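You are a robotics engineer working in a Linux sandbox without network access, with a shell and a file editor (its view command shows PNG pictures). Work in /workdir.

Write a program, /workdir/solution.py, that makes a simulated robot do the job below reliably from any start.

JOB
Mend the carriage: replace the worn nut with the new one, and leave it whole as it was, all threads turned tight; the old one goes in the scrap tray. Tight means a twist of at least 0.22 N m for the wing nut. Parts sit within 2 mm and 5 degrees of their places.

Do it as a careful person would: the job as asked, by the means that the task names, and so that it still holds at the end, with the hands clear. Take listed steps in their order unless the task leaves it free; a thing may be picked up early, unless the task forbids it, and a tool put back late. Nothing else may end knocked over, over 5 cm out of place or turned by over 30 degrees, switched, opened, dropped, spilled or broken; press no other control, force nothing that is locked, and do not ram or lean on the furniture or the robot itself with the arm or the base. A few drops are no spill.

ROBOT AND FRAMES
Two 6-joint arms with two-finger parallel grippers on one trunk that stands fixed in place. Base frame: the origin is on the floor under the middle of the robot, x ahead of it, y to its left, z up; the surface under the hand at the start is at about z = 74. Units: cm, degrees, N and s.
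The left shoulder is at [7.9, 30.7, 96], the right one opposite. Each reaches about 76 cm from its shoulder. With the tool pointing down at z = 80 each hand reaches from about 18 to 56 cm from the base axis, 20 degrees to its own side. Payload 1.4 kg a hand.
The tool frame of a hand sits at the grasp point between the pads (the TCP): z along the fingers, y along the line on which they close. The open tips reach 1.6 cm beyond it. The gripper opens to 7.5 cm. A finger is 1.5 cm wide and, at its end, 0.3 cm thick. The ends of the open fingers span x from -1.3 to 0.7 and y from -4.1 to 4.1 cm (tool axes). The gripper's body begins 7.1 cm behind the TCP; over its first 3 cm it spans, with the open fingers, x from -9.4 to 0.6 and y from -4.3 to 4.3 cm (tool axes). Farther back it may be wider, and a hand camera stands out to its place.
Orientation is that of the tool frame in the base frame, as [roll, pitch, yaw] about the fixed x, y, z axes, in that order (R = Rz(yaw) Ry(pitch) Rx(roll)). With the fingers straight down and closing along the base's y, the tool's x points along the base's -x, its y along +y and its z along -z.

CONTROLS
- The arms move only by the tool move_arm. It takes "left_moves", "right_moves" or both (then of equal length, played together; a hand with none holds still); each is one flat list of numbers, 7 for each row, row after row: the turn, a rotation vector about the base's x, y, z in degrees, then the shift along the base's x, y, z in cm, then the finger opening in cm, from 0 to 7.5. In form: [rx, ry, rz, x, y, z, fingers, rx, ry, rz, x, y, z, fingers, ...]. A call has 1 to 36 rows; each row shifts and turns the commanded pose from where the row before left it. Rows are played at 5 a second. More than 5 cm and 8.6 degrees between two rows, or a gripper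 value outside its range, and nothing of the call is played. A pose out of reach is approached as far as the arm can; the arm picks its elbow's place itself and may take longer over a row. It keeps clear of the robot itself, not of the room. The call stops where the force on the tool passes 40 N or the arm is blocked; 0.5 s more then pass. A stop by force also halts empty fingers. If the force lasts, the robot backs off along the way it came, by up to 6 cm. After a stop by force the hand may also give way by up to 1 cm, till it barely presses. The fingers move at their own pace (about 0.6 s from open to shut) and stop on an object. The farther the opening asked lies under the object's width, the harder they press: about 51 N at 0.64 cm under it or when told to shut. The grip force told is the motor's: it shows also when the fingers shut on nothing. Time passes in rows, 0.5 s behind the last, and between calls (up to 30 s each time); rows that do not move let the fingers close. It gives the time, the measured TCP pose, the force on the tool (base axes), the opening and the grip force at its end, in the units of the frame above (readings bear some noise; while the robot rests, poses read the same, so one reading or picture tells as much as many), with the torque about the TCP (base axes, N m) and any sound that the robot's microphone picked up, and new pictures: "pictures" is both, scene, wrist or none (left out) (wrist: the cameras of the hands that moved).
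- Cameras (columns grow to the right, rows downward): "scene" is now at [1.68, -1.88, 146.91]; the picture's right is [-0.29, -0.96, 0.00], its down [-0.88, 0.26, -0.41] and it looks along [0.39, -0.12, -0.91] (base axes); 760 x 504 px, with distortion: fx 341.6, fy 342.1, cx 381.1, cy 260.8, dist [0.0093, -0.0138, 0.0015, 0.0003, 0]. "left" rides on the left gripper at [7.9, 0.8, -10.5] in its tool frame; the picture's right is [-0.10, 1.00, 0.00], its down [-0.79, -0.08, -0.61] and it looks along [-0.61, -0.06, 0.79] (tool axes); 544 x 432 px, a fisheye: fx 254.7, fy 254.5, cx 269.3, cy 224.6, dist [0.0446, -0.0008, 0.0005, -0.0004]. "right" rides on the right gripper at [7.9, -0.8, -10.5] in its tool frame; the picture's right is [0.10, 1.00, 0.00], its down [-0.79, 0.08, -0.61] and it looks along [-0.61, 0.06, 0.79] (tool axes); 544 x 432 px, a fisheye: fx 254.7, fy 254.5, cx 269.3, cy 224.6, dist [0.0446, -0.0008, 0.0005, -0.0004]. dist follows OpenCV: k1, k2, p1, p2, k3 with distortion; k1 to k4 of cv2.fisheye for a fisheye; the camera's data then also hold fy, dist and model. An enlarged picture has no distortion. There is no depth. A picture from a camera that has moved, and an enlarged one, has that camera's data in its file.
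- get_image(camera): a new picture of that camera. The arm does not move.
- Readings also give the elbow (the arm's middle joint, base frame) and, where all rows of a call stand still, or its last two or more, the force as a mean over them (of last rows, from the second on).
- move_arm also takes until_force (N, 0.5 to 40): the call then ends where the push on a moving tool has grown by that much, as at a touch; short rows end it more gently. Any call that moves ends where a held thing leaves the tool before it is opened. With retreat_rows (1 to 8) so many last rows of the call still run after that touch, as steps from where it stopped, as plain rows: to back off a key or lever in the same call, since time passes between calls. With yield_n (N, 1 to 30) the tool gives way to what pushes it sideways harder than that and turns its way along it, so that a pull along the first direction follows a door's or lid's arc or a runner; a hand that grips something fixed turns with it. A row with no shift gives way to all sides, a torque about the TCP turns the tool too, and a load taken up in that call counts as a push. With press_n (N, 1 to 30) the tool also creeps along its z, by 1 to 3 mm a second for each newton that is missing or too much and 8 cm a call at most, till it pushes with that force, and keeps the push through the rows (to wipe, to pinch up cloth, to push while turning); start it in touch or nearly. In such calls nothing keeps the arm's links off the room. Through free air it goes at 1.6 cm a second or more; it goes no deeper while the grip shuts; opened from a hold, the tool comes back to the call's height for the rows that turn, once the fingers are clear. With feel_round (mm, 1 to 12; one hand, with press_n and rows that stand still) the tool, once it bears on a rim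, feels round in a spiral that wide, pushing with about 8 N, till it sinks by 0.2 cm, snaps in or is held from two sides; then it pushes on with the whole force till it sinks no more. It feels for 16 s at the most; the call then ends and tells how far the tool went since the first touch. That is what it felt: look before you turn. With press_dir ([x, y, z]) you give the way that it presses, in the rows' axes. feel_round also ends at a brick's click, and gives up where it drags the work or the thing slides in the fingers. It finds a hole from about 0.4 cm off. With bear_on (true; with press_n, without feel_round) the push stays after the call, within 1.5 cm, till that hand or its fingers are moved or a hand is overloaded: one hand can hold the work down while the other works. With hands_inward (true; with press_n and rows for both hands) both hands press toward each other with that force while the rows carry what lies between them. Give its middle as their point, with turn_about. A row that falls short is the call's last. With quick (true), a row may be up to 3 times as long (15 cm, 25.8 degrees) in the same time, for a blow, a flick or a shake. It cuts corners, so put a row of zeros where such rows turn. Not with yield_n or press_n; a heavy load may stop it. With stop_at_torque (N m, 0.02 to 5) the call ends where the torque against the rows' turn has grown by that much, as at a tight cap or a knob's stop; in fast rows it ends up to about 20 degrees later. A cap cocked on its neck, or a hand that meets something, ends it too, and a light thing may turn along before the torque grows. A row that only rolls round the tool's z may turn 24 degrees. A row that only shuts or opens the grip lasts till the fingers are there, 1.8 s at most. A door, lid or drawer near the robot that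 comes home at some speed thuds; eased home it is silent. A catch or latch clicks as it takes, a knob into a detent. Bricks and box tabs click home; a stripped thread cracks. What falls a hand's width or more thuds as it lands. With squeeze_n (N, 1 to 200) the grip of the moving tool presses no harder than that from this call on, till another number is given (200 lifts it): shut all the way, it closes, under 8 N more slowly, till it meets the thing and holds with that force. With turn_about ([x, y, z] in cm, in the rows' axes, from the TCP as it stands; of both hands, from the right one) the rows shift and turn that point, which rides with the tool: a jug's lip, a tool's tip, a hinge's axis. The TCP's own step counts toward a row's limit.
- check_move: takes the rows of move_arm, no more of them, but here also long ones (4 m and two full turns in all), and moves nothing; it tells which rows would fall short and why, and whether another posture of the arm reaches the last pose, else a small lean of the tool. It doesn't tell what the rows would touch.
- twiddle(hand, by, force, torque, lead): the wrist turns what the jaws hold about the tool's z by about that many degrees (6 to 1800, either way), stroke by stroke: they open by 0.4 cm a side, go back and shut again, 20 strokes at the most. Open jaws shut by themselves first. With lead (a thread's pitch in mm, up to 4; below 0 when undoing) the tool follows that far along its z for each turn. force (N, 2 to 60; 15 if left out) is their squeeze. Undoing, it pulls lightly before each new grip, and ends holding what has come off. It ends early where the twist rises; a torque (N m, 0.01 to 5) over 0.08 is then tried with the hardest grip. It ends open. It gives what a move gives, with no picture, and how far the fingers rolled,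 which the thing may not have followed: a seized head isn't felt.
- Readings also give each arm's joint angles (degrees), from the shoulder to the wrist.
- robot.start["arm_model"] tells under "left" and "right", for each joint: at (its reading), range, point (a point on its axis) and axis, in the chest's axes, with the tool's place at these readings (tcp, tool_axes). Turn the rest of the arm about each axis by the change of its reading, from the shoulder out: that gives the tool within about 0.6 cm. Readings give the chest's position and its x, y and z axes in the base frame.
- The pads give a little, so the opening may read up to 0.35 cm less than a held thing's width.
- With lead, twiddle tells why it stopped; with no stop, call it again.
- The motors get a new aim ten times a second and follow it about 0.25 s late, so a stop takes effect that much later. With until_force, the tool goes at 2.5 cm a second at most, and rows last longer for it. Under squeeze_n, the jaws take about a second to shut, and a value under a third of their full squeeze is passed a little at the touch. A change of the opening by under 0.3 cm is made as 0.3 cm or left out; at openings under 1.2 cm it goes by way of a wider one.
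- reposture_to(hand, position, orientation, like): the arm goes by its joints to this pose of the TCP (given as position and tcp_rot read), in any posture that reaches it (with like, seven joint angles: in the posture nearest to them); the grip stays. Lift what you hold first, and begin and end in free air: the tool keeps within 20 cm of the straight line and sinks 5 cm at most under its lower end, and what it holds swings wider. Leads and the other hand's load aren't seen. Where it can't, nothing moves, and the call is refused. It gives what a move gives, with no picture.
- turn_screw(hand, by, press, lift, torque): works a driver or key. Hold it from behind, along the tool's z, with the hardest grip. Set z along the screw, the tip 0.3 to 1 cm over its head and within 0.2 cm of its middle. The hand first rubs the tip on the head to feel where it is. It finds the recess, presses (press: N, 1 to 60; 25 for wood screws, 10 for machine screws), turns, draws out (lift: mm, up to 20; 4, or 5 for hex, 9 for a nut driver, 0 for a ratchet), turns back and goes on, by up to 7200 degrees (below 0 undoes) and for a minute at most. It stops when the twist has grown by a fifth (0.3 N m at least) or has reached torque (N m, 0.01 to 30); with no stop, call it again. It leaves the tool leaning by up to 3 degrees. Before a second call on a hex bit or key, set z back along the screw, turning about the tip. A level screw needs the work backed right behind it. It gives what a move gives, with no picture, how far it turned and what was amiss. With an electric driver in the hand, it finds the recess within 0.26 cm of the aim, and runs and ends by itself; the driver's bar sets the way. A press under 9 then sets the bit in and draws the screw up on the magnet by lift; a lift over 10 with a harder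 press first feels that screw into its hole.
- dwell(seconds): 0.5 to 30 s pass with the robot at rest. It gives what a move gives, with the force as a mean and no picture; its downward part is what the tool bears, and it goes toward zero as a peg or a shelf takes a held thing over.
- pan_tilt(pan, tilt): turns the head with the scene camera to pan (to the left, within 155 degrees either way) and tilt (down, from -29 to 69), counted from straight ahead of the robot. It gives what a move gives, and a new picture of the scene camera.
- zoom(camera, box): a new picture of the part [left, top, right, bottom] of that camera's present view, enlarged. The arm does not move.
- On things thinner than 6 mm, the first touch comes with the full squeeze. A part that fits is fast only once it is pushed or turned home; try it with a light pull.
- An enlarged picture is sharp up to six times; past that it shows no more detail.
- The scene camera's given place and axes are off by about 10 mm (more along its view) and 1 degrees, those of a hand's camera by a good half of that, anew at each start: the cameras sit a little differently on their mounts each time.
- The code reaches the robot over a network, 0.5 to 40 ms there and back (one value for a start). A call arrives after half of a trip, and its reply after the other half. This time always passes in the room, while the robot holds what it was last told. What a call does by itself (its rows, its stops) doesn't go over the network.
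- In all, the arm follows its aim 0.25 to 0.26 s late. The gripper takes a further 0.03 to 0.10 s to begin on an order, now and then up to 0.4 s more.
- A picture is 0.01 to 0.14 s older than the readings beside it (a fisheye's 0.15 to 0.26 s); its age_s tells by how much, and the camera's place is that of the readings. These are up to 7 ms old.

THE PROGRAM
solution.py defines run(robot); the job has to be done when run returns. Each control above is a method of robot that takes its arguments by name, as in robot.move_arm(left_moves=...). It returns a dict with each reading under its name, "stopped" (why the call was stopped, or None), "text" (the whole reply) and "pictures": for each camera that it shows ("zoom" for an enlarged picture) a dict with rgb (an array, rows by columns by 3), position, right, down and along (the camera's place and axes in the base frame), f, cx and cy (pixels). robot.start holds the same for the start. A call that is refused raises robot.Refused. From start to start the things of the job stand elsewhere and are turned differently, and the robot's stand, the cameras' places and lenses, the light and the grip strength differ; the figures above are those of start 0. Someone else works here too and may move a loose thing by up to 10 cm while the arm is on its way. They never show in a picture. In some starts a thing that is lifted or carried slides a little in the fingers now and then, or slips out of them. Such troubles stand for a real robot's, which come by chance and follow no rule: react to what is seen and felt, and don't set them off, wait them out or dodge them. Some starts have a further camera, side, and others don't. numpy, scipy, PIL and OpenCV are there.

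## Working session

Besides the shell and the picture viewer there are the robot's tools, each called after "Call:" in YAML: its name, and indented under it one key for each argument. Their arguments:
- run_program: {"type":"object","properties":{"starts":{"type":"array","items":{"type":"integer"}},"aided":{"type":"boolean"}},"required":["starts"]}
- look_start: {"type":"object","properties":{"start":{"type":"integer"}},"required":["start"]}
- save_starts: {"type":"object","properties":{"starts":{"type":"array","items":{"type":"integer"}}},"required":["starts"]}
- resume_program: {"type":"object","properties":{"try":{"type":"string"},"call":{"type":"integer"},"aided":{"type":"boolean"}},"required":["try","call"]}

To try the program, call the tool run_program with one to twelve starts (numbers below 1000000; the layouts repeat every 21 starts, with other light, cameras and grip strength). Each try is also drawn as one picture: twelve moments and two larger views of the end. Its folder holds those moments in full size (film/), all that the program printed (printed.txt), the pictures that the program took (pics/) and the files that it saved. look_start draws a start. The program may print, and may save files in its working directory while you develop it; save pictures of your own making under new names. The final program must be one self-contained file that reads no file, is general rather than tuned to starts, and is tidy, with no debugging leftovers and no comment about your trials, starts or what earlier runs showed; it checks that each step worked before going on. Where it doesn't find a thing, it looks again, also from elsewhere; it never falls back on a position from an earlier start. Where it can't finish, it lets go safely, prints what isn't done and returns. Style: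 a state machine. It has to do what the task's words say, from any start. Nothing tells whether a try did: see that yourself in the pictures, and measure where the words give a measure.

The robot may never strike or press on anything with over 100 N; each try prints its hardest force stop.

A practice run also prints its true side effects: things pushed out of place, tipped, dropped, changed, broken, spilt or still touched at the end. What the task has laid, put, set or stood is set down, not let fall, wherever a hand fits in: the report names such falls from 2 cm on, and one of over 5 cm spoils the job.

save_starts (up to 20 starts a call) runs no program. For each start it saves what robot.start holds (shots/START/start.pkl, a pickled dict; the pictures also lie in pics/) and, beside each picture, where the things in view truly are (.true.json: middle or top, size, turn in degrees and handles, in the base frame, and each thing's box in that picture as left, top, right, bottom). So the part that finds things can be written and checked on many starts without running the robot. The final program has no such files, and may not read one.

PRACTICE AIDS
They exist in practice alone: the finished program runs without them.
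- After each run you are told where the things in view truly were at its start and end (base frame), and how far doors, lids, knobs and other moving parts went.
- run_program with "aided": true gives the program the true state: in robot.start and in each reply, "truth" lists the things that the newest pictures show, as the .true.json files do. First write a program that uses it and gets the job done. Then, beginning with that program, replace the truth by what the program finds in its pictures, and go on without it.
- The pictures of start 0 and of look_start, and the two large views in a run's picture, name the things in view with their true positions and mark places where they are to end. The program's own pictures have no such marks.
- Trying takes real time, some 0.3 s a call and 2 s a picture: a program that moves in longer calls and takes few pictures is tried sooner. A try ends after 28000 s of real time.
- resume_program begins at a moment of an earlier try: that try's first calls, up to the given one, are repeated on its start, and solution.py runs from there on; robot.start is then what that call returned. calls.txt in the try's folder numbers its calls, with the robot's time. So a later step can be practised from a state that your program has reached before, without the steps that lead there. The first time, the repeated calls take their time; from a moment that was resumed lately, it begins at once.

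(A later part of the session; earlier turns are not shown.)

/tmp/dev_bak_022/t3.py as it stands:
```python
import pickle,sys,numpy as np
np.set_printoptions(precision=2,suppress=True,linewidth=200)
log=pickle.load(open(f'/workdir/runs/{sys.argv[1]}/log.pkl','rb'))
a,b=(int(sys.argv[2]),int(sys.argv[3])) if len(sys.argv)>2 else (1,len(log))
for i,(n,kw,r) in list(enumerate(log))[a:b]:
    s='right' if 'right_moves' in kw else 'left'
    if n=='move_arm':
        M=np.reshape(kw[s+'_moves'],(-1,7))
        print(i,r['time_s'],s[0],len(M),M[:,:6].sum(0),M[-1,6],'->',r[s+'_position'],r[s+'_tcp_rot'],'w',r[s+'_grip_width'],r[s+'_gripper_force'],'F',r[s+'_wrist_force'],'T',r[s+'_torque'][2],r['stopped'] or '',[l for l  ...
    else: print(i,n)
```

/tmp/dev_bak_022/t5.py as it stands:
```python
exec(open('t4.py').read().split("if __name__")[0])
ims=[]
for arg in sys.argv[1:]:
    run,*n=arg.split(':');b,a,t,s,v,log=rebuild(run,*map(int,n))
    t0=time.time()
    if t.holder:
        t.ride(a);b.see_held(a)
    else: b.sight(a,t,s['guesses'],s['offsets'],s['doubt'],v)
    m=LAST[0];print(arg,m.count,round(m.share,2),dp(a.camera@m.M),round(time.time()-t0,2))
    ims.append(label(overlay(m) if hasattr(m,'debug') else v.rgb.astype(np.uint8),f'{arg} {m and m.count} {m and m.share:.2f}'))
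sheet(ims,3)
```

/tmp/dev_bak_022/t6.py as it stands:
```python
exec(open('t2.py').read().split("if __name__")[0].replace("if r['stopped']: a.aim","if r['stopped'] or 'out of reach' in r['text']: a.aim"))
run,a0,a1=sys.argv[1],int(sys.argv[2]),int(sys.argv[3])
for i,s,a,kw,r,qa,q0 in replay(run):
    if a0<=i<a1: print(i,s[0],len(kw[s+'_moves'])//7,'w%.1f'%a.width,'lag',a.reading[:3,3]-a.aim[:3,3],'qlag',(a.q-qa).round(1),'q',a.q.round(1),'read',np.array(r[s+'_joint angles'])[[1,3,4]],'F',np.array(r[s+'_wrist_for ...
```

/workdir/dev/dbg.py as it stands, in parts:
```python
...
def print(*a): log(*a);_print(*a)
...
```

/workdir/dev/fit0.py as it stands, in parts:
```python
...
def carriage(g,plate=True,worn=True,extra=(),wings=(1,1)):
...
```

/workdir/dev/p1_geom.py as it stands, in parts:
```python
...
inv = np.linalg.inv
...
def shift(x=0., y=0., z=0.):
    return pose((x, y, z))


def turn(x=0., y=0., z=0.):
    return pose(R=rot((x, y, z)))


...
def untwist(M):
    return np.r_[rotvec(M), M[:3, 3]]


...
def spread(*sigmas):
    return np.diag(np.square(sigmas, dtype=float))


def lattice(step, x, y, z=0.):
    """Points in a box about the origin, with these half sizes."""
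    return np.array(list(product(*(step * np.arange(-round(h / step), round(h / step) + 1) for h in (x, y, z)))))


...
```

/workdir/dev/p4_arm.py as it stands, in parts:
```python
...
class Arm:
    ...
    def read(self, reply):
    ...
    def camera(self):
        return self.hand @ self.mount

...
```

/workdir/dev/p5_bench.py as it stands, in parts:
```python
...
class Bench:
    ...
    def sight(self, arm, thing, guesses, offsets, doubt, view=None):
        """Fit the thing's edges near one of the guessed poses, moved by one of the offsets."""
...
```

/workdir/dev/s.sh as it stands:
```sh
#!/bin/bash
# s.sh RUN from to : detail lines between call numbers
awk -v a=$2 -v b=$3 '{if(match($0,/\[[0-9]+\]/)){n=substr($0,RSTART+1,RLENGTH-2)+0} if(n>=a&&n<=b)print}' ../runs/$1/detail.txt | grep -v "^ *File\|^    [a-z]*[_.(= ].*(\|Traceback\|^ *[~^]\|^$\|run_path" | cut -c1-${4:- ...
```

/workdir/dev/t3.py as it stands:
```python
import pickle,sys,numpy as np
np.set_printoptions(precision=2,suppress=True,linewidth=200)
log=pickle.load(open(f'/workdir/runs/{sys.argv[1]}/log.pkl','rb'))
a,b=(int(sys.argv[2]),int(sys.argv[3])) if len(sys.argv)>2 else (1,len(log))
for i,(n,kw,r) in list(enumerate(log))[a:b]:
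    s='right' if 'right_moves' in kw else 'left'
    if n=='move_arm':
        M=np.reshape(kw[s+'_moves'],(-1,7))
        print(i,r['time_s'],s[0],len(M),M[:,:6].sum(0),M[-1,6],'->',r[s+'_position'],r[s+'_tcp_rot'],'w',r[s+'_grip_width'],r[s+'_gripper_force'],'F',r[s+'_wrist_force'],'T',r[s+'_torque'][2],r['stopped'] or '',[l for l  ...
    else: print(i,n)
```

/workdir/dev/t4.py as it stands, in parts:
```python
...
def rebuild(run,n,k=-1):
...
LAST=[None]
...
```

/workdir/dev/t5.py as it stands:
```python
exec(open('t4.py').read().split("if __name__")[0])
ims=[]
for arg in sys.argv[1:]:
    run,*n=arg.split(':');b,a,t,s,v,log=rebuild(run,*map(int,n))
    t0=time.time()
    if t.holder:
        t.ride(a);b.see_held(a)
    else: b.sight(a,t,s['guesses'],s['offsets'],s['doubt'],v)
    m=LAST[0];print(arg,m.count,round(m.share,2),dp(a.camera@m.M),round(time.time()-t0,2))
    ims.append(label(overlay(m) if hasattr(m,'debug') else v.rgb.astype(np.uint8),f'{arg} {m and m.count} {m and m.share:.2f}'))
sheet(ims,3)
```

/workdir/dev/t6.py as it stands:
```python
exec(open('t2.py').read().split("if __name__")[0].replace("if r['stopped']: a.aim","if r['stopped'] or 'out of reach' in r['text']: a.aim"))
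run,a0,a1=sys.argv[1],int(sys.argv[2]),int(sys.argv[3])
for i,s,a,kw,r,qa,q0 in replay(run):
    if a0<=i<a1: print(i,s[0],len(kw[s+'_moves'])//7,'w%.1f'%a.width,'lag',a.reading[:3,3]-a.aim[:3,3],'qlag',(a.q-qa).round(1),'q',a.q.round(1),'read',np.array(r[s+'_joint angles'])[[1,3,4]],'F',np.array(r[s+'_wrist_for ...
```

Call:
run_program:
  starts: [11,17,105,106,107,108,110,114,117,118,119,120]
  aided: true

```text
start 11: the program ran to its end; ended at 1369 s after 1048 calls; force stops 0; side effects: none; picture: runs/030_start11/film.png
truly, at the start (base frame, cm): new nut middle [34.2, 20.6, 76.0], turned 153.0 degrees; keeper plate middle [53.5, 17.0, 78.4], turned -90.0 degrees; wing nut middle [53.5, 23.4, 79.9], turned -90.0 degrees; wing nut middle [53.5, 10.6, 79.9], turned -90.0 degrees; worn nut middle [53.5, 17.0, 79.2], turned -90.0 degrees; scrap tray top [56.0, -19.0, 74.4], turned -93.0 degrees; scrap tray middle [56.0, -19.0, 75.4], turned -93.0 degrees
truly, at the end (base frame, cm): new nut middle [53.5, 17.1, 79.2], turned 90.0 degrees; keeper plate middle [53.4, 17.1, 78.4], turned -90.0 degrees; wing nut middle [53.5, 23.4, 79.9], turned -141.0 degrees; wing nut middle [53.5, 10.6, 79.9], turned -147.0 degrees; worn nut middle [56.6, -19.1, 76.4], turned -122.0 degrees; scrap tray top [56.0, -19.0, 74.4], turned -93.0 degrees; scrap tray middle [56.0, -19.0, 75.4], turned -93.0 degrees
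scrap_worn_nut: the worn nut is not where it was
  at call 409

start 17: the program ran to its end; ended at 1512 s after 1167 calls; force stops 0; side effects: none; picture: runs/030_start17/film.png
truly, at the start (base frame, cm): new nut middle [53.1, 32.8, 76.0], turned 135.0 degrees; keeper plate middle [53.5, 12.0, 78.4], turned -90.0 degrees; wing nut middle [53.5, 18.4, 79.9], turned -90.0 degrees; wing nut middle [53.5, 5.6, 79.9], turned -90.0 degrees; worn nut middle [53.5, 12.0, 79.2], turned -90.0 degrees; scrap tray top [56.0, -24.0, 74.4], turned -93.0 degrees; scrap tray middle [56.0, -24.0, 75.4], turned -93.0 degrees
truly, at the end (base frame, cm): new nut middle [53.5, 12.0, 79.2], turned 90.0 degrees; keeper plate middle [53.5, 12.0, 78.4], turned -90.0 degrees; wing nut middle [53.5, 18.4, 79.9], turned -138.0 degrees; wing nut middle [53.5, 5.6, 79.9], turned -154.0 degrees; worn nut middle [56.4, -24.1, 76.4], turned -126.0 degrees; scrap tray top [56.0, -24.0, 74.4], turned -93.0 degrees; scrap tray middle [56.0, -24.0, 75.4], turned -93.0 degrees
   regrip 63 4.84 [ 0.05 -0.07  0.34]
seat_new_nut: the left arm was stopped: stopped in row 11 (left hand): the held thing left the tool; the commanded pose is now the measured one
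  at call 528
recover: the new nut slipped out of the fingers
put_on_wing_nuts: the wing nut is not where it was
  at call 939

start 105: the program ran to its end; ended at 1225 s after 903 calls; force stops 1, the hardest at 40 N; side effects: none; picture: runs/030_start105/film.png
truly, at the start (base frame, cm): new nut middle [62.6, -0.2, 76.0], turned -75.0 degrees; keeper plate middle [48.5, -8.0, 78.4], turned -90.0 degrees; wing nut middle [48.5, -1.6, 79.9], turned -90.0 degrees; wing nut middle [48.5, -14.4, 79.9], turned -90.0 degrees; worn nut middle [48.5, -8.0, 79.2], turned -90.0 degrees; scrap tray top [51.0, -44.0, 74.4], turned -93.0 degrees; scrap tray middle [51.0, -44.0, 75.4], turned -93.0 degrees
truly, at the end (base frame, cm): new nut middle [48.5, -7.9, 79.2], turned -90.0 degrees; keeper plate middle [48.6, -8.0, 78.4], turned -90.0 degrees; wing nut middle [48.5, -1.6, 79.9], turned -86.0 degrees; wing nut middle [48.5, -14.4, 79.9], turned -109.0 degrees; worn nut middle [51.4, -44.3, 76.4], turned -138.0 degrees; scrap tray top [51.0, -44.0, 74.4], turned -93.0 degrees; scrap tray middle [51.0, -44.0, 75.4], turned -93.0 degrees
take_off_wing_nuts: the right arm was stopped: stopped in row 1 (right hand): the force on the tool passed its limit at 40 N (the readings are from after the stop); the commanded pose is now the measured one
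  at call 157

start 106: the program ran to its end; ended at 490 s after 467 calls; force stops 0; side effects: none; picture: runs/030_start106/film.png
truly, at the start (base frame, cm): new nut middle [50.1, 30.9, 76.0], turned -16.0 degrees; keeper plate middle [48.5, -8.0, 78.4], turned -90.0 degrees; wing nut middle [48.5, -1.6, 79.9], turned -90.0 degrees; wing nut middle [48.5, -14.4, 79.9], turned -90.0 degrees; worn nut middle [48.5, -8.0, 79.2], turned -90.0 degrees; scrap tray top [51.0, -44.0, 74.4], turned -93.0 degrees; scrap tray middle [51.0, -44.0, 75.4], turned -93.0 degrees; leaflet middle [72.0, -8.3, 87.3], turned -110.0 degrees
truly, at the end (base frame, cm): new nut middle [50.1, 30.9, 76.0], turned -16.0 degrees; keeper plate middle [48.5, -8.0, 78.4], turned -90.0 degrees; wing nut middle [48.5, -1.6, 79.9], turned -90.0 degrees; wing nut middle [48.1, -24.2, 75.1], turned 103.0 degrees; worn nut middle [48.5, -8.0, 79.2], turned -90.0 degrees; scrap tray top [51.0, -44.0, 74.4], turned -93.0 degrees; scrap tray middle [51.0, -44.0, 75.4], turned -93.0 degrees
take_off_wing_nuts: the wing nut does not stand where it was put
  at call 178
take_off_wing_nuts: the wing nut was not found
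  at call 274
take_off_wing_nuts: the wing nut was not found
  at call 370
take_off_wing_nuts: the wing nut was not found
  at call 467
STOPPED

start 107: the program ran to its end; ended at 1303 s after 961 calls; force stops 0; side effects: none; picture: runs/030_start107/film.png
truly, at the start (base frame, cm): new nut middle [63.4, 18.4, 76.0], turned -161.0 degrees; keeper plate middle [48.5, -3.0, 78.4], turned -90.0 degrees; wing nut middle [48.5, 3.4, 79.9], turned -90.0 degrees; wing nut middle [48.5, -9.4, 79.9], turned -90.0 degrees; worn nut middle [48.5, -3.0, 79.2], turned -90.0 degrees; scrap tray top [51.0, -39.0, 74.4], turned -93.0 degrees; scrap tray middle [51.0, -39.0, 75.4], turned -93.0 degrees
truly, at the end (base frame, cm): new nut middle [48.5, -3.0, 79.2], turned 91.0 degrees; keeper plate middle [48.5, -3.0, 78.4], turned -90.0 degrees; wing nut middle [48.5, 3.4, 79.9], turned -137.0 degrees; wing nut middle [48.5, -9.4, 79.9], turned 67.0 degrees; worn nut middle [51.3, -39.3, 76.4], turned -127.0 degrees; scrap tray top [51.0, -39.0, 74.4], turned -93.0 degrees; scrap tray middle [51.0, -39.0, 75.4], turned -93.0 degrees
put_on_plate: the right arm was stopped: stopped in row 11 (right hand): the held thing left the tool; the commanded pose is now the measured one
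  at call 497
recover: the keeper plate slipped out of the fingers
put_on_wing_nuts: the wing nut is not where it was
  at call 573
put_on_wing_nuts: the wing nut is not where it was
  at call 777

start 108: the program ran to its end; ended at 1176 s after 842 calls; force stops 0; side effects: none; picture: runs/030_start108/film.png
truly, at the start (base frame, cm): new nut middle [52.7, 20.8, 76.0], turned -151.0 degrees; keeper plate middle [48.5, -3.0, 78.4], turned -90.0 degrees; wing nut middle [48.5, 3.4, 79.9], turned -90.0 degrees; wing nut middle [48.5, -9.4, 79.9], turned -90.0 degrees; worn nut middle [48.5, -3.0, 79.2], turned -90.0 degrees; scrap tray top [51.0, -39.0, 74.4], turned -93.0 degrees; scrap tray middle [51.0, -39.0, 75.4], turned -93.0 degrees
truly, at the end (base frame, cm): new nut middle [48.5, -3.0, 79.2], turned -90.0 degrees; keeper plate middle [48.6, -3.0, 78.4], turned -90.0 degrees; wing nut middle [48.5, 3.4, 79.9], turned -132.0 degrees; wing nut middle [48.5, -9.4, 79.9], turned -104.0 degrees; worn nut middle [51.2, -39.2, 76.4], turned -135.0 degrees; scrap tray top [51.0, -39.0, 74.4], turned -93.0 degrees; scrap tray middle [51.0, -39.0, 75.4], turned -93.0 degrees

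start 110: the program ran to its end; ended at 1187 s after 863 calls; force stops 0; side effects: none; picture: runs/030_start110/film.png
truly, at the start (base frame, cm): new nut middle [51.8, 33.1, 76.0], turned -32.0 degrees; keeper plate middle [48.5, 2.0, 78.4], turned -90.0 degrees; wing nut middle [48.5, 8.4, 79.9], turned -90.0 degrees; wing nut middle [48.5, -4.4, 79.9], turned -90.0 degrees; worn nut middle [48.5, 2.0, 79.2], turned -90.0 degrees; scrap tray top [51.0, -34.0, 74.4], turned -93.0 degrees; scrap tray middle [51.0, -34.0, 75.4], turned -93.0 degrees
truly, at the end (base frame, cm): new nut middle [48.5, 2.0, 79.2], turned -90.0 degrees; keeper plate middle [48.5, 2.0, 78.4], turned -90.0 degrees; wing nut middle [48.5, 8.4, 79.9], turned -137.0 degrees; wing nut middle [48.5, -4.4, 79.9], turned -102.0 degrees; worn nut middle [51.4, -34.3, 76.4], turned -122.0 degrees; scrap tray top [51.0, -34.0, 74.4], turned -93.0 degrees; scrap tray middle [51.0, -34.0, 75.4], turned -93.0 degrees
seat_new_nut: the new nut is not where it was
  at call 367

start 114: the program ran to its end; ended at 590 s after 388 calls; force stops 0; side effects: none; picture: runs/030_start114/film.png
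truly, at the start (base frame, cm): new nut middle [40.8, 19.6, 76.0], turned 40.0 degrees; keeper plate middle [53.5, 17.0, 78.4], turned -90.0 degrees; wing nut middle [53.5, 23.4, 79.9], turned -90.0 degrees; wing nut middle [53.5, 10.6, 79.9], turned -90.0 degrees; worn nut middle [53.5, 17.0, 79.2], turned -90.0 degrees; scrap tray top [56.0, -19.0, 74.4], turned -93.0 degrees; scrap tray middle [56.0, -19.0, 75.4], turned -93.0 degrees
truly, at the end (base frame, cm): new nut middle [40.8, 19.6, 76.0], turned 40.0 degrees; keeper plate middle [41.3, 6.7, 74.4], turned -90.0 degrees; wing nut middle [48.9, 33.4, 75.1], turned -83.0 degrees; wing nut middle [48.7, 0.5, 75.1], turned -119.0 degrees; worn nut middle [53.4, 17.0, 79.2], turned -90.0 degrees; scrap tray top [56.0, -19.0, 74.4], turned -93.0 degrees; scrap tray middle [56.0, -19.0, 75.4], turned -93.0 degrees; leaflet middle [89.7, 26.8, 87.3], turned -91.0 degrees
scrap_worn_nut: the worn nut is not where it was
  at call 346
scrap_worn_nut: the worn nut is not where it was
  at call 360
scrap_worn_nut: the worn nut is not where it was
  at call 374
scrap_worn_nut: the worn nut is not where it was
  at call 388
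STOPPED

start 117: the program ran to its end; ended at 1209 s after 855 calls; force stops 0; side effects: none; picture: runs/030_start117/film.png
truly, at the start (base frame, cm): new nut middle [28.2, 19.8, 76.0], turned 6.0 degrees; keeper plate middle [48.5, 12.0, 78.4], turned -90.0 degrees; wing nut middle [48.5, 18.4, 79.9], turned -90.0 degrees; wing nut middle [48.5, 5.6, 79.9], turned -90.0 degrees; worn nut middle [48.5, 12.0, 79.2], turned -90.0 degrees; scrap tray top [51.0, -24.0, 74.4], turned -93.0 degrees; scrap tray middle [51.0, -24.0, 75.4], turned -93.0 degrees; leaflet middle [71.7, 18.2, 87.3], turned -97.0 degrees
truly, at the end (base frame, cm): new nut middle [48.5, 12.1, 79.2], turned 90.0 degrees; keeper plate middle [48.5, 12.1, 78.4], turned -90.0 degrees; wing nut middle [48.5, 18.4, 79.9], turned -137.0 degrees; wing nut middle [48.5, 5.6, 79.9], turned -147.0 degrees; worn nut middle [52.1, -24.1, 76.4], turned -131.0 degrees; scrap tray top [51.0, -24.0, 74.4], turned -93.0 degrees; scrap tray middle [51.0, -24.0, 75.4], turned -93.0 degrees
seat_new_nut: the left arm was stopped: stopped in row 8 (left hand): the held thing left the tool; the commanded pose is now the measured one
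  at call 400
recover: the new nut slipped out of the fingers

start 118: the program ran to its end; ended at 674 s after 520 calls; force stops 0; side effects: none; picture: runs/030_start118/film.png
truly, at the start (base frame, cm): new nut middle [58.4, 35.0, 76.0], turned -6.0 degrees; keeper plate middle [48.5, 2.0, 78.4], turned -90.0 degrees; wing nut middle [48.5, 8.4, 79.9], turned -90.0 degrees; wing nut middle [48.5, -4.4, 79.9], turned -90.0 degrees; worn nut middle [48.5, 2.0, 79.2], turned -90.0 degrees; scrap tray top [51.0, -34.0, 74.4], turned -93.0 degrees; scrap tray middle [51.0, -34.0, 75.4], turned -93.0 degrees
truly, at the end (base frame, cm): new nut middle [58.4, 35.0, 76.0], turned -6.0 degrees; keeper plate middle [48.5, 2.0, 78.4], turned -90.0 degrees; wing nut middle [48.3, 9.7, 80.2], turned -59.0 degrees; wing nut middle [45.7, -14.3, 75.1], turned -66.0 degrees; worn nut middle [48.5, 2.0, 79.2], turned -90.0 degrees; scrap tray top [51.0, -34.0, 74.4], turned -93.0 degrees; scrap tray middle [51.0, -34.0, 75.4], turned -93.0 degrees
take_off_wing_nuts: the left arm was stopped: stopped in row 6 (left hand): the held thing left the tool; the commanded pose is now the measured one
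  at call 263
recover: the wing nut slipped out of the fingers
take_off_wing_nuts: the wing nut was not found
  at call 349
take_off_wing_nuts: the wing nut was not found
  at call 432
take_off_wing_nuts: the wing nut was not found
  at call 520
STOPPED

start 119: the program ran to its end; ended at 1489 s after 1209 calls; force stops 0; side effects: none; picture: runs/030_start119/film.png
truly, at the start (base frame, cm): new nut middle [47.1, 25.3, 76.0], turned -157.0 degrees; keeper plate middle [48.5, 2.0, 78.4], turned -90.0 degrees; wing nut middle [48.5, 8.4, 79.9], turned -90.0 degrees; wing nut middle [48.5, -4.4, 79.9], turned -90.0 degrees; worn nut middle [48.5, 2.0, 79.2], turned -90.0 degrees; scrap tray top [51.0, -34.0, 74.4], turned -93.0 degrees; scrap tray middle [51.0, -34.0, 75.4], turned -93.0 degrees
truly, at the end (base frame, cm): new nut middle [48.5, 2.1, 79.2], turned 90.0 degrees; keeper plate middle [48.5, 2.0, 78.4], turned -90.0 degrees; wing nut middle [48.5, 8.4, 79.9], turned -129.0 degrees; wing nut middle [48.5, -4.4, 79.9], turned -105.0 degrees; worn nut middle [51.6, -34.2, 76.4], turned -126.0 degrees; scrap tray top [51.0, -34.0, 74.4], turned -93.0 degrees; scrap tray middle [51.0, -34.0, 75.4], turned -93.0 degrees
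seat_new_nut: the new nut does not go in
  at call 684

start 120: the program ran to its end; ended at 1384 s after 1049 calls; force stops 0; side effects: none; picture: runs/030_start120/film.png
truly, at the start (base frame, cm): new nut middle [39.9, 21.6, 76.0], turned 148.0 degrees; keeper plate middle [53.5, 7.0, 78.4], turned -90.0 degrees; wing nut middle [53.5, 13.4, 79.9], turned -90.0 degrees; wing nut middle [53.5, 0.6, 79.9], turned -90.0 degrees; worn nut middle [53.5, 7.0, 79.2], turned -90.0 degrees; scrap tray top [56.0, -29.0, 74.4], turned -93.0 degrees; scrap tray middle [56.0, -29.0, 75.4], turned -93.0 degrees
truly, at the end (base frame, cm): new nut middle [53.5, 6.9, 79.2], turned 90.0 degrees; keeper plate middle [53.4, 6.9, 78.4], turned -90.0 degrees; wing nut middle [53.5, 13.4, 79.9], turned -139.0 degrees; wing nut middle [53.5, 0.6, 79.9], turned -90.0 degrees; worn nut middle [56.9, -29.2, 76.4], turned -122.0 degrees; scrap tray top [56.0, -29.0, 74.4], turned -93.0 degrees; scrap tray middle [56.0, -29.0, 75.4], turned -93.0 degrees
```

```bash
cd /workdir/dev; ./s.sh 030_start106 165 200 170; echo; ./s.sh 030_start114 338 362 170; echo; ./s.sh 030_start118 258 300 170
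```

```text
  [167] r wing nut 78 0.92 [  0.16 -16.23   1.98] h-166.4 t0.2 held, slid [ 0.08 -0.25 -0.33 -0.03 -0.   -0.03] [([48.6, -24.1, 77.2], -76.0, 1)]
  [172] r wing nut 4 0.06 [  0.44 -16.34   0.21] h-166.3 t0.1 held, slid [-0.1   0.03 -0.01 -0.41 -0.01  0.63] [([48.2, -24.6, 78.2], 114.0, 127)]
  [173] r wing nut 6 0.10 [  0.57 -16.18   0.23] h-168.5 t20.5 held, slid [-2.09 20.52 -2.23 -0.58 -0.13  0.66] [([48.2, -24.6, 78.2], 114.0, 127)]
  [177] r wing nut 30 0.28 [  0.56 -15.98  -0.02] h-156.6 t0.6  [([48.1, -24.2, 75.1], 103.0, 180)]
  [178] r wing nut 34 0.32 [  0.58 -15.98  -0.06] h-157.1 t0.4  [([48.1, -24.2, 75.1], 103.0, 180)]
take_off_wing_nuts: the wing nut does not stand where it was put
  TB set_down < set_aside < take_off_wing_nuts < run
  at call 178
  [184] r wing nut 19 0.19 [ 0.   -6.4   5.09] h124.3 t0.2  [([48.5, -1.6, 79.9], -90.0, 0)]
  [184] r wing nut 22 0.22 [-0.08 -6.22  5.04] h139.6 t0.2  [([48.5, -1.6, 79.9], -90.0, 0)]
  [186] r wing nut 40 0.42 [ -0.15 -16.21   0.59] h49.5 t0.1  [([48.1, -24.2, 75.1], 103.0, 180)]
  [187] r wing nut 9 0.19 [-0.15 -8.11  1.36] h-1.9 t0.6  [([48.1, -24.2, 75.1], 103.0, 180)]
  [191] r wing nut 22 0.24 [-0.01 -6.4   5.65] h-0.6 t0.2  [([48.5, -1.6, 79.9], -90.0, 0)]
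  [191] r wing nut 21 0.21 [ 0.1  -6.25  4.85] h147.3 t0.0  [([48.5, -1.6, 79.9], -90.0, 0)]
  [193] r wing nut 44 0.47 [ -0.23 -15.99   0.63] h148.3 t1.1  [([48.1, -24.2, 75.1], 103.0, 180)]
  [194] r wing nut 39 0.42 [-4.64 -9.8   1.17] h12.4 t4.0  [([48.1, -24.2, 75.1], 103.0, 180)]
  [198] r wing nut 19 0.20 [ 0.   -6.41  5.71] h98.2 t0.5  [([48.5, -1.6, 79.9], -90.0, 0)]
  [198] r wing nut 21 0.22 [-0.08 -6.5   5.82] h89.4 t0.3  [([48.5, -1.6, 79.9], -90.0, 0)]
  [200] r wing nut 47 0.51 [ -0.18 -16.4    0.62] h36.3 t0.9  [([48.1, -24.2, 75.1], 103.0, 180)]

  [338] l keeper plate 135 0.99 [-12.2  -10.31   0.02] h-0.2 t0.4  [([41.3, 6.7, 74.4], -90.0, 0)]
STATE scrap_worn_nut call 338 t 506.3 cpu 23
PLAN worn nut (7.2, 'right', 36, 45, '[ 58.03 -21.33  74.4 ] h-28.9 t0.0')
  [344] r carriage 55 0.31 off [-0.99 -0.5  -1.78  0.72 -0.01 -0.65]
  [345] r carriage 93 0.47 off [-0.47 -0.88 -6.3   0.09  0.13 -0.97]
  [346] r worn nut 9 0.14 [ 0.02 -0.12  3.32] h5.0 t0.3  [([53.4, 17.0, 79.2], -90.0, 0)]
scrap_worn_nut: the worn nut is not where it was
  TB look < pick < fetch < scrap_worn_nut < run
  at call 346
  [353] l worn nut 62 1.00 [-0.08  0.03  3.28] h9.7 t0.1  [([53.4, 17.0, 79.2], -90.0, 0)]
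STATE scrap_worn_nut call 353 t 531.8 cpu 25
PLAN worn nut (7.18, 'right', 36, 45, '[ 58.03 -21.33  74.4 ] h-19.2 t0.0')
  [358] r carriage 68 0.37 off [-1.46 -1.08 -0.37  0.36 -0.01 -0.45]
  [359] r carriage 73 0.39 off [ 0.31 -0.4  -4.8   0.37  0.36 -1.18]
  [360] r worn nut 9 0.14 [-0.11 -0.22  3.55] h14.7 t0.2  [([53.4, 17.0, 79.2], -90.0, 0)]
scrap_worn_nut: the worn nut is not where it was
  TB look < pick < fetch < scrap_worn_nut < run
  at call 360

  [258] l wing nut 100 0.98 [0.03 6.39 5.44] h61.7 t1.0  [([48.5, 8.4, 80.6], 151.0, 0)]
    grip yaw -121 tips w 3.72 h 0.637 lag [0.   0.   0.75] t 434.1
   # 263 stopped in row 6 (left hand): the held thing left the tool; the commanded pose is now the measured one
take_off_wing_nuts: the left arm was stopped: stopped in row 6 (left hand): the held thing left the tool; the commanded pose is now the measured one
  TB send < follow < glide < lift < comes_off < undo < take_off_wing_nuts < run
  at call 263
recover: the wing nut slipped out of the fingers
  [269] l wing nut 29 0.30 [0.   6.39 5.23] h137.4 t0.1  [([48.3, 9.7, 80.2], -59.0, 53)]
  [269] l wing nut 29 0.31 [0.16 6.56 5.  ] h130.7 t0.2  [([48.3, 9.7, 80.2], -59.0, 53)]
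  [271] l wing nut 9 0.56 [3.05 6.78 1.39] h110.9 t0.7  [([48.3, 9.7, 80.2], -59.0, 53)]
  [272] l wing nut 19 0.31 [0.36 1.89 5.2 ] h6.8 t2.6  [([48.3, 9.7, 80.2], -59.0, 53)]
  [276] l wing nut 24 0.26 [-0.01  6.39  5.07] h20.6 t0.6  [([48.3, 9.7, 80.2], -59.0, 53)]
  [276] l wing nut 37 0.39 [0.16 6.57 4.76] h21.8 t0.2  [([48.3, 9.7, 80.2], -59.0, 53)]
  [278] l wing nut 12 1.00 [2.54 4.68 1.29] h73.1 t1.5  [([48.3, 9.7, 80.2], -59.0, 53)]
  [279] l wing nut 46 0.53 [0.61 6.92 4.89] h-0.3 t2.1  [([48.3, 9.7, 80.2], -59.0, 53)]
  [283] l wing nut 43 0.45 [-0.02  6.43  5.37] h134.7 t0.4  [([48.3, 9.7, 80.2], -59.0, 53)]
  [283] l wing nut 43 0.45 [-0.15  6.38  5.52] h134.6 t0.6  [([48.3, 9.7, 80.2], -59.0, 53)]
  [285] l wing nut 3 0.03 [-20.75  19.66  -0.01] h62.7 t0.0  [([48.3, 9.7, 80.2], -59.0, 53)]
  [286] l wing nut 26 0.58 [2.64 9.12 1.63] h145.6 t0.4  [([48.3, 9.7, 80.2], -59.0, 53)]
  [287] l wing nut 23 0.44 [0.41 1.51 5.07] h5.2 t2.4  [([48.3, 9.7, 80.2], -59.0, 53)]
  [291] l carriage 93 1.00 off [-0.02  0.1   0.17  0.01  0.21 -0.2 ]
  [295] l carriage 136 1.00 off [ 0.03  0.01 -0.1  -0.11 -0.03 -0.31]
```

```bash
cd /workdir/dev; python3 t3.py 030_start106 166 177 | cut -c1-170; python3 t6.py 030_start106 164 177| cut -c1-170; python3 t3.py 030_start114 339 346 | cut -c1-170; python3 t5.py 030_start106:167 030_start106:172 030_start106:178 030_start114:345 030_start114:346 030_start118:269
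```

```text
166 dwell
167 zoom
168 246.2 r 6 [-0.02  0.22  0.03 -0.14 -0.07 -1.68] 0.0 -> [48.33, -24.49, 76.37] [-178.5, 15.4, -166.9] w 2.69 50.9 F [-0.4, -0.7, 0.3] T 0.0  []
169 247.3 r 3 [ 0.24  0.07  0.26 -0.05  0.09 -0.4 ] 0.0 -> [48.21, -24.38, 75.86] [-178.5, 15.2, -166.8] w 2.69 51.4 F [-2.9, -0.7, 1.6] T -0.02  []
170 248.4 r 3 [ 0.27 -0.05  0.2   0.02  0.03 -0.2 ] 0.0 -> [48.27, -24.47, 75.63] [-178.8, 15.3, -166.5] w 2.69 50.5 F [-1.0, 0.1, -0.5] T -0.01  []
171 dwell
172 zoom
173 zoom
174 250.8 r 1 [0. 0. 0. 0. 0. 0.] 5.4 -> [48.24, -24.42, 75.54] [-178.8, 15.2, -166.5] w 5.39 0.1 F [-1.5, 0.3, 0.2] T 0.03  []
175 252.9 r 8 [-0.   -0.    0.    0.02  0.    3.49] 5.4 -> [48.03, -24.39, 78.66] [-178.9, 14.9, -166.5] w 5.39 0.0 F [-0.4, 0.5, -0.7] T 0.01  []
176 dwell
165 r 16 w3.7 lag [-0.12  0.11  0.29] qlag [ 0.  -0.7  0.6 -0.1 -0.4 -0.4] q [ 8.1 40.9 95.5 27.9 89.7 -5. ] read [40.9 95.5 27.9] F [ 0. -0.  0.]  
168 r 6 w2.7 lag [-0.04 -0.03  0.32] qlag [-0.  -0.7  0.5 -0.1  0.  -0.2] q [ 8.  42.9 96.4 25.3 90.1 -4.9] read [42.9 96.3 25.3] F [-0. -1.  0.]  
169 r 3 w2.7 lag [-0.11 -0.02  0.21] qlag [ 0.1 -0.6  0.5 -0.1  0.4 -0. ] q [ 8.2 43.5 96.6 24.6 90.2 -4.9] read [43.5 96.7 24.6] F [-3. -1.  2.]  
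170 r 3 w2.7 lag [-0.07 -0.13  0.18] qlag [-0.  -0.5  0.4 -0.1  0.2 -0.4] q [ 7.9 43.8 96.7 24.2 89.7 -5.4] read [43.8 96.6 24.2] F [-1.  0. -0.]  
174 r 1 w5.4 lag [-0.1  -0.08  0.09] qlag [ 0.  -0.3  0.4 -0.1  0.3 -0.3] q [ 8.  44.  96.6 24.1 89.7 -5.3] read [44.  96.6 24.2] F [-2.  0.  0.]  
175 r 8 w5.4 lag [-0.34 -0.06 -0.28] qlag [ 0.1 -0.1  0.9 -0.5  0.2 -0.2] q [ 8.  40.  95.4 29.7 89.7 -5.3] read [40.  95.3 29.8] F [-0.  0. -1.]  
339 508.8 l 5 [-0.   -0.    0.    0.01  0.    1.46] 6.6 -> [40.61, 5.56, 80.07] [177.4, 15.2, 90.8] w 6.59 0.0 F [1.1, 0.2, -2.4] T 0.01  []
340 512.5 l 15 [  5.86   9.52  89.13 -12.02  37.09  15.89] 6.6 -> [28.92, 42.43, 96.34] [179.0, 4.3, 179.9] w 6.59 0.0 F [-3.3, -1.0, -2.0] T -0.02  []
341 517.0 r 20 [ 12.23 -33.63  45.14  27.11  52.94  -8.92] 5.2 -> [49.7, 13.28, 90.6] [-178.7, 37.6, -138.9] w 5.18 0.0 F [4.0, 4.1, 0.0] T -0.08  []
342 518.8 r 6 [-0.35  0.52  0.31 -0.18  0.11 -2.03] 5.2 -> [49.38, 13.23, 87.84] [-178.9, 36.1, -138.8] w 5.18 0.1 F [1.8, 2.4, -0.5] T -0.02  []
343 dwell
344 zoom
345 zoom
030_start106:167 78 0.92 [ 48.63 -22.42  75.98] h-164.2 t0.2 0.18
030_start106:172 6 0.1 [ 50.33 -22.1   74.  ] h-164.1 t36.1 0.45
030_start106:178 34 0.32 [ 49.04 -22.15  73.94] h-154.9 t0.4 0.2
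030_start114:345 93 0.47 [54.65 15.09 73.03] h-5.2 t1.0 0.27
030_start114:346 9 0.14 [54.58 14.83 77.32] h6.1 t0.3 0.1
030_start118:269 29 0.31 [48.2   7.71 79.  ] h128.1 t0.2 0.35
```

View /workdir/pics/m.png

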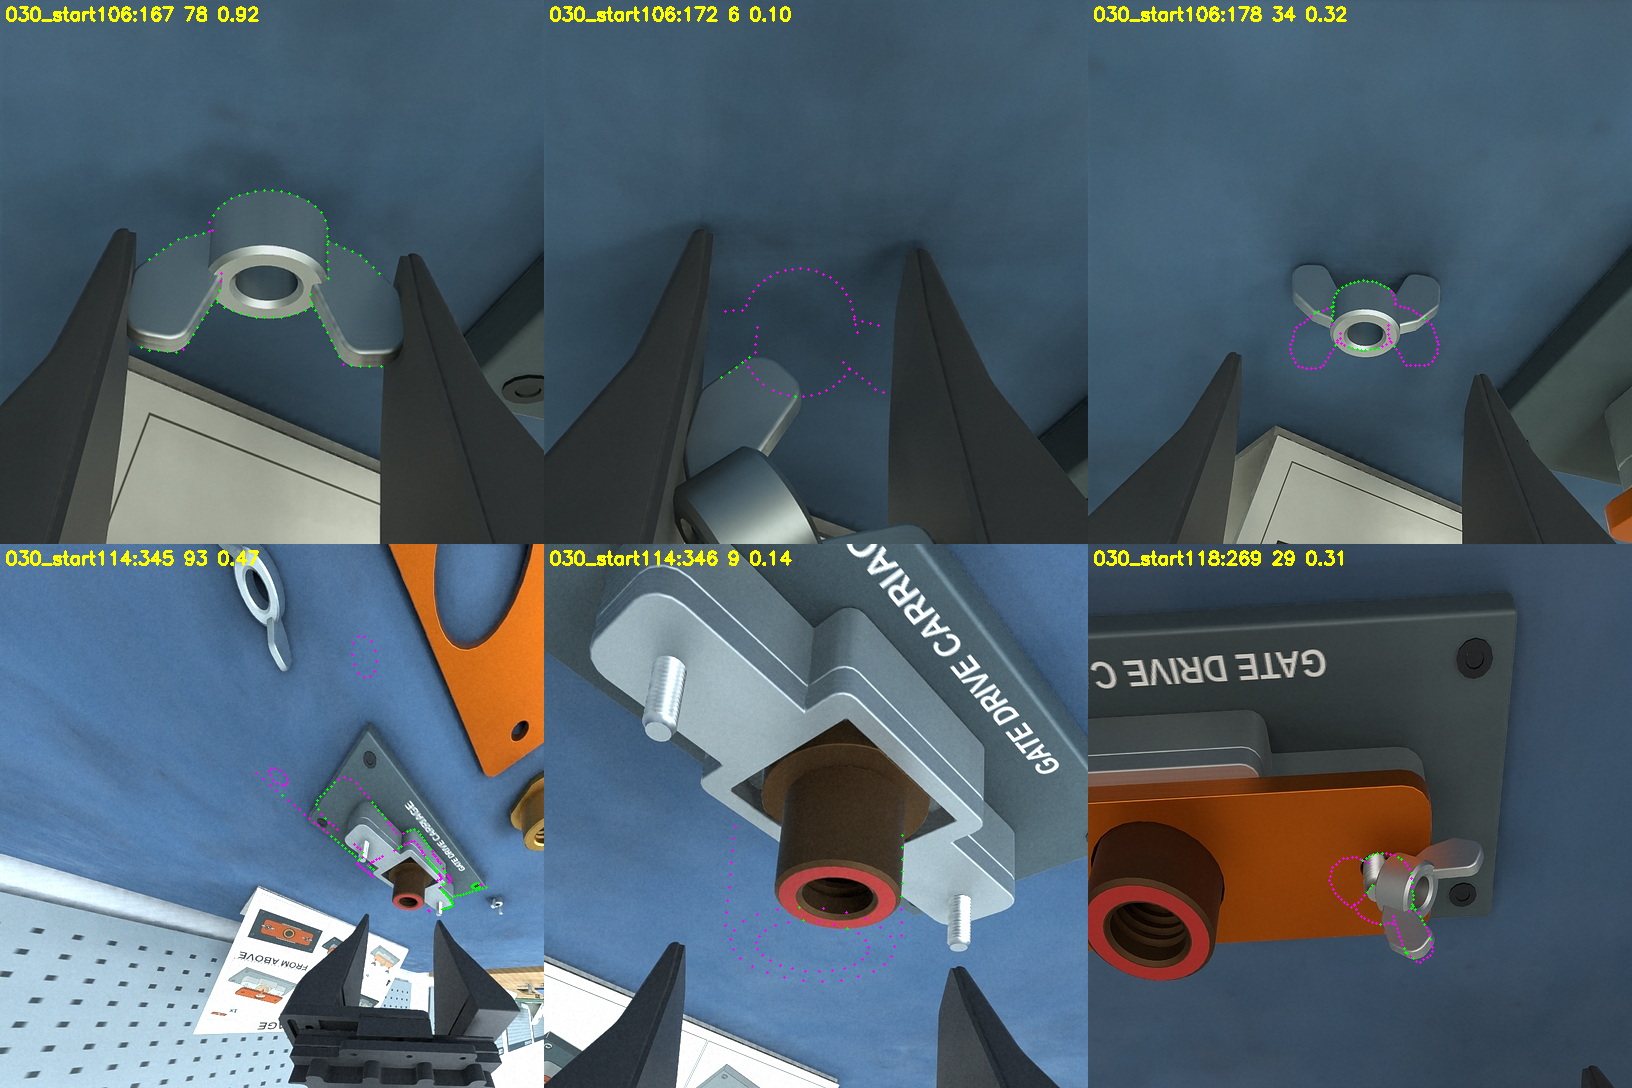

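```bash
cd /workdir/dev; cat > t10.py <<'E'
exec(open('t4.py').read().split("if __name__")[0])
for arg in sys.argv[1:]:
    run,n=arg.split(':');b,a,t,s,v,log=rebuild(run,int(n))
    C=b.carriage.pose
    for name,guesses,off,doubt in [
      ('old',[C@shift(z=z)@turn(z=g) for z in(0,-1,1) for g in(0,-4,4)],lattice(.4,3.2,3.2),spread(3,3,5,1,1,1)),
      ('3d',[C@turn(z=g) for g in(0,-4,4)],lattice(.4,3.2,3.2,2.4),spread(3,3,5,1,1,1)),
      ('3d tilt',[C@turn(x,y,z) for x in(0,-3,3) for y in (0,-3,3) for z in(0,-4,4)],lattice(.5,3,3,2),spread(3,3,5,1,1,1))]:
        t0=time.time();b.sight(a,t,guesses,off,doubt,v);m=LAST[0]
        print(arg,name,m.count,round(m.share,2),untwist(inv(C)@a.camera@m.M),round(time.time()-t0,2))
E
python3 t10.py 030_start114:345 030_start114:359 030_start114:373; grep -n "r carriage\|\] r " ../runs/030_start114/detail.txt | head -20 | cut -c1-150; ./s.sh 030_start11 400 418
```

```text
030_start114:345 old 93 0.47 [-0.47 -0.88 -6.3   0.09  0.13 -0.97] 0.22
030_start114:345 3d 144 1.0 [ 1.78  1.18  2.14  2.64  4.06 -3.78] 0.41
030_start114:345 3d tilt 134 0.94 [ 1.14  1.31  1.51  2.51  3.94 -3.64] 1.21
030_start114:359 old 73 0.39 [ 0.31 -0.4  -4.8   0.37  0.36 -1.18] 0.22
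030_start114:359 3d 142 1.0 [ 1.79  1.11  2.17  2.64  4.11 -3.79] 0.5
030_start114:359 3d tilt 124 0.86 [-0.18  1.88  0.26  2.21  3.68 -3.33] 1.6
030_start114:373 old 83 0.43 [-0.21 -1.03 -5.95  0.16  0.3  -1.02] 0.36
030_start114:373 3d 142 0.99 [ 1.78  1.11  2.21  2.63  4.15 -3.81] 0.58
030_start114:373 3d tilt 132 0.91 [ 1.06  1.31  1.5   2.49  4.   -3.64] 1.51
7:  [24] r carriage 97 0.73 off [-1.68 -0.08 -4.59 -4.26 -2.22  4.01]
8:  [29] r carriage 122 0.69 off [ 0.55 -1.41  0.5  -0.54 -2.37  1.46]
9:  [30] r carriage 51 0.22 off [ -1.94  -1.43  -4.84 -12.19   0.26   0.51]
10:  [31] r carriage 38 0.25 off [  2.61  -0.72  -0.97   1.23 -34.94  -2.72]
11:  [36] r carriage 11 0.42 off [ -0.4    0.17 -11.87 -10.11   5.88  -2.47]
12:  [37] r carriage 40 0.66 off [ -2.82   1.17  -7.7   -4.04 -33.95   1.7 ]
13:  [42] r carriage 59 0.51 off [-0.04 -0.7  -0.32 -0.32  0.91 -0.06]
14:  [43] r carriage 74 0.73 off [-0.95  0.7  -1.26 -0.74  1.63 -0.42]
15:  [44] r carriage 78 0.74 off [ 0.7   2.46  0.35 -3.71  1.01  2.54]
16:  [45] r carriage 43 0.30 off [  1.7    0.77  -1.61  -0.58 -31.99  -3.53]
17:  [50] r carriage 94 0.72 off [ 0.51 -0.69  0.15  0.27 -0.15  0.47]
105:  [344] r carriage 55 0.31 off [-0.99 -0.5  -1.78  0.72 -0.01 -0.65]
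106:  [345] r carriage 93 0.47 off [-0.47 -0.88 -6.3   0.09  0.13 -0.97]
107:  [346] r worn nut 9 0.14 [ 0.02 -0.12  3.32] h5.0 t0.3  [([53.4, 17.0, 79.2], -90.0, 0)]
114:  [358] r carriage 68 0.37 off [-1.46 -1.08 -0.37  0.36 -0.01 -0.45]
115:  [359] r carriage 73 0.39 off [ 0.31 -0.4  -4.8   0.37  0.36 -1.18]
116:  [360] r worn nut 9 0.14 [-0.11 -0.22  3.55] h14.7 t0.2  [([53.4, 17.0, 79.2], -90.0, 0)]
123:  [372] r carriage 61 0.33 off [-1.8  -0.72 -0.52  0.31  0.01 -0.36]
124:  [373] r carriage 83 0.43 off [-0.21 -1.03 -5.95  0.16  0.3  -1.02]
125:  [374] r worn nut 10 0.15 [-0.12 -0.22  3.65] h-0.2 t0.1  [([53.4, 17.0, 79.2], -90.0, 0)]
  [401] l worn nut 61 0.98 [ -9.5  -17.62   0.15] h-22.4 t0.2  [([44.1, -0.6, 76.0], -107.0, 0)]
PLAN worn nut (2.68, 'right', 12, 38, '[ 55.71 -19.22  74.4 ] h-44.3 t0.0')
  [407] r carriage 37 1.00 off [ 0.1   0.04 -0.07  0.03  0.22  0.21]
  [408] worn nut: nothing
  [409] r worn nut 1 0.02 [ -9.52 -17.56  -0.  ] h-22.4 t0.0  [([53.2, -3.4, 76.0], -108.0, 0)]
scrap_worn_nut: the worn nut is not where it was
  TB look < pick < fetch < scrap_worn_nut < run
  at call 409
  [416] r worn nut 62 0.98 [ -0.23 -20.39   0.03] h-1.8 t0.4  [([53.2, -3.4, 76.0], -108.0, 0)]
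STATE scrap_worn_nut call 416 t 593.6 cpu 30
PLAN worn nut (3.64, 'right', 18, 30, '[ 55.71 -19.22  74.4 ] h-16.1 t0.0')
```

```bash
cd /workdir/dev; python3 t5.py 030_start114:24 030_start114:29 030_start114:42 030_start114:43 030_start114:44 030_start114:50; head -24 ../runs/030_start114/detail.txt | cut -c1-150;  for s in ../runs/030_*; do echo $s $(awk '/STATE take_off_wing/{exit} /carriage/{printf "%s%s:%s/%s ", $1,$2,$4,$5}' $s/detail.txt); done
```

```text
030_start114:24 97 0.73 [50.34 12.66 78.01] h-3.5 t1.7 0.81
030_start114:29 122 0.69 [54.07 12.58 75.46] h1.6 t1.5 0.83
030_start114:42 59 0.51 [54.23 15.87 73.94] h0.7 t0.7 0.07
030_start114:43 74 0.73 [53.79 16.57 73.58] h-0.2 t1.2 0.21
030_start114:44 78 0.74 [50.83 15.9  76.54] h1.4 t2.6 0.61
030_start114:50 94 0.72 [54.83 14.81 74.47] h1.2 t0.9 0.05
STATE survey call 0 t 0.0 cpu 0
  [6] l carriage 153 0.85 [54.56 14.96 75.41] h1.1 t5.9  []
  [7] l new nut 96 0.92 [-12.57   2.54   0.12] h131.0 t1.2  [([40.8, 19.6, 76.0], 40.0, 0)]
  [8] l scrap tray 80 0.93 [  3.01 -36.33  -0.21] h-3.3 t1.6  [([56.0, -19.0, 75.4], -93.0, 0)]
  [13] l carriage 122 0.99 off [-0.19  0.03 -0.1   0.61  0.6   0.12]
  [18] l carriage 70 1.00 off [ 0.06  0.12  0.1  -0.28 -0.   -0.06]
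  [24] r carriage 97 0.73 off [-1.68 -0.08 -4.59 -4.26 -2.22  4.01]
  [29] r carriage 122 0.69 off [ 0.55 -1.41  0.5  -0.54 -2.37  1.46]
  [30] r carriage 51 0.22 off [ -1.94  -1.43  -4.84 -12.19   0.26   0.51]
  [31] r carriage 38 0.25 off [  2.61  -0.72  -0.97   1.23 -34.94  -2.72]
  [36] r carriage 11 0.42 off [ -0.4    0.17 -11.87 -10.11   5.88  -2.47]
  [37] r carriage 40 0.66 off [ -2.82   1.17  -7.7   -4.04 -33.95   1.7 ]
  [42] r carriage 59 0.51 off [-0.04 -0.7  -0.32 -0.32  0.91 -0.06]
  [43] r carriage 74 0.73 off [-0.95  0.7  -1.26 -0.74  1.63 -0.42]
  [44] r carriage 78 0.74 off [ 0.7   2.46  0.35 -3.71  1.01  2.54]
  [45] r carriage 43 0.30 off [  1.7    0.77  -1.61  -0.58 -31.99  -3.53]
  [50] r carriage 94 0.72 off [ 0.51 -0.69  0.15  0.27 -0.15  0.47]
STATE take_off_wing_nuts call 50 t 39.8 cpu 10
WINDOW left 18 -112.5 67.5
  [55] l carriage 141 0.88 off [-0.59 -0.59 -0.33  0.24 -0.29  0.34]
  [57] l keeper plate 91 0.87 [0.02 0.05 4.  ] h-0.3 t0.5  [([53.5, 17.0, 78.4], -90.0, 0)]
  [58] l wing nut 96 0.94 [ 0.   -6.36  4.81] h-0.3 t0.5  [([53.5, 10.6, 79.9], -90.0, 0)]
  [62] l wing nut 105 0.96 [-0.01 -6.37  4.79] h-0.3 t0.7  [([53.5, 10.6, 79.9], -90.0, 0)]
    grip yaw 1 tips w 3.67 h -0.008 lag [0.   0.   0.24] t 55.4
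../runs/030_start105 [6]l:136/0.81 [13]l:111/0.76 [18]l:18/1.00 [19]carriage::/ [20]l:62/0.53 [21]carriage::/ [27]r:114/0.86 [32]r:124/0.92 [37]r:56/1.00
../runs/030_start106 [6]l:35/0.15 [7]l:69/0.39 [12]l:72/0.40 [17]l:34/0.41 [22]l:19/0.13 [27]l:35/0.15 [28]l:28/0.29 [29]l:1/0.01 [30]l:68/0.41 [35]l:13/0.14 [36]l:115/0.71 [41]l:184/0.98 [47]l:41/1.00 [54]r:116/1.00 [64]r:76/1.00
../runs/030_start107 [6]l:136/0.87 [13]l:136/0.91 [18]carriage::/ [19]l:50/0.49 [25]r:103/0.84 [35]r:58/1.00
../runs/030_start108 [6]l:31/0.14 [7]l:156/0.93 [14]l:121/0.70 [15]l:64/0.54 [16]l:50/0.35 [17]l:28/0.17 [22]carriage::/ [23]l:6/0.50 [24]l:16/0.26 [25]l:60/0.58 [30]l:177/0.98 [36]r:116/0.86 [41]r:166/1.00 [46]r:61/1.00
../runs/030_start11 [6]l:156/0.83 [13]l:148/1.00 [19]l:65/1.00 [25]r:86/0.66 [26]r:31/0.15 [27]r:60/0.34 [28]r:50/0.28 [33]r:105/0.70 [34]r:48/0.20 [35]r:39/0.29 [40]r:47/0.18 [41]r:42/0.29 [46]r:92/0.92 [51]r:81/0.94
../runs/030_start110 [6]l:156/0.97 [13]l:163/1.00 [18]l:47/1.00 [24]r:111/0.90 [29]r:146/0.87 [34]carriage::/ [35]carriage::/ [36]r:55/0.35 [37]r:60/0.42
../runs/030_start114 [6]l:153/0.85 [13]l:122/0.99 [18]l:70/1.00 [24]r:97/0.73 [29]r:122/0.69 [30]r:51/0.22 [31]r:38/0.25 [36]r:11/0.42 [37]r:40/0.66 [42]r:59/0.51 [43]r:74/0.73 [44]r:78/0.74 [45]r:43/0.30 [50]r:94/0.72
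../runs/030_start117 [6]l:158/0.87 [12]l:159/1.00 [18]l:83/1.00 [24]r:111/0.77 [29]r:130/0.74 [34]r:9/0.19 [35]r:38/0.17 [36]carriage::/ [37]r:85/0.50
../runs/030_start118 [6]l:144/0.90 [13]l:166/1.00 [18]l:61/0.51 [19]l:15/0.20 [25]r:115/0.84 [30]r:121/0.88 [35]carriage::/ [36]r:44/0.32
../runs/030_start119 [6]l:140/0.88 [13]l:141/1.00 [18]l:48/1.00 [24]r:134/0.89 [29]r:94/0.92 [34]carriage::/ [35]r:72/0.43
../runs/030_start120 [6]l:156/0.83 [13]l:147/1.00 [18]l:55/1.00 [24]r:102/0.99 [29]r:104/0.94 [34]r:26/0.23 [35]r:46/0.43
../runs/030_start17 [6]l:164/0.88 [13]l:159/1.00 [24]r:117/0.86 [29]r:116/0.67 [30]r:19/0.20 [31]r:92/0.41 [32]r:77/0.36 [37]r:5/0.10 [38]r:4/0.33 [39]carriage::/ [40]r:31/0.31 [45]r:113/0.97
```

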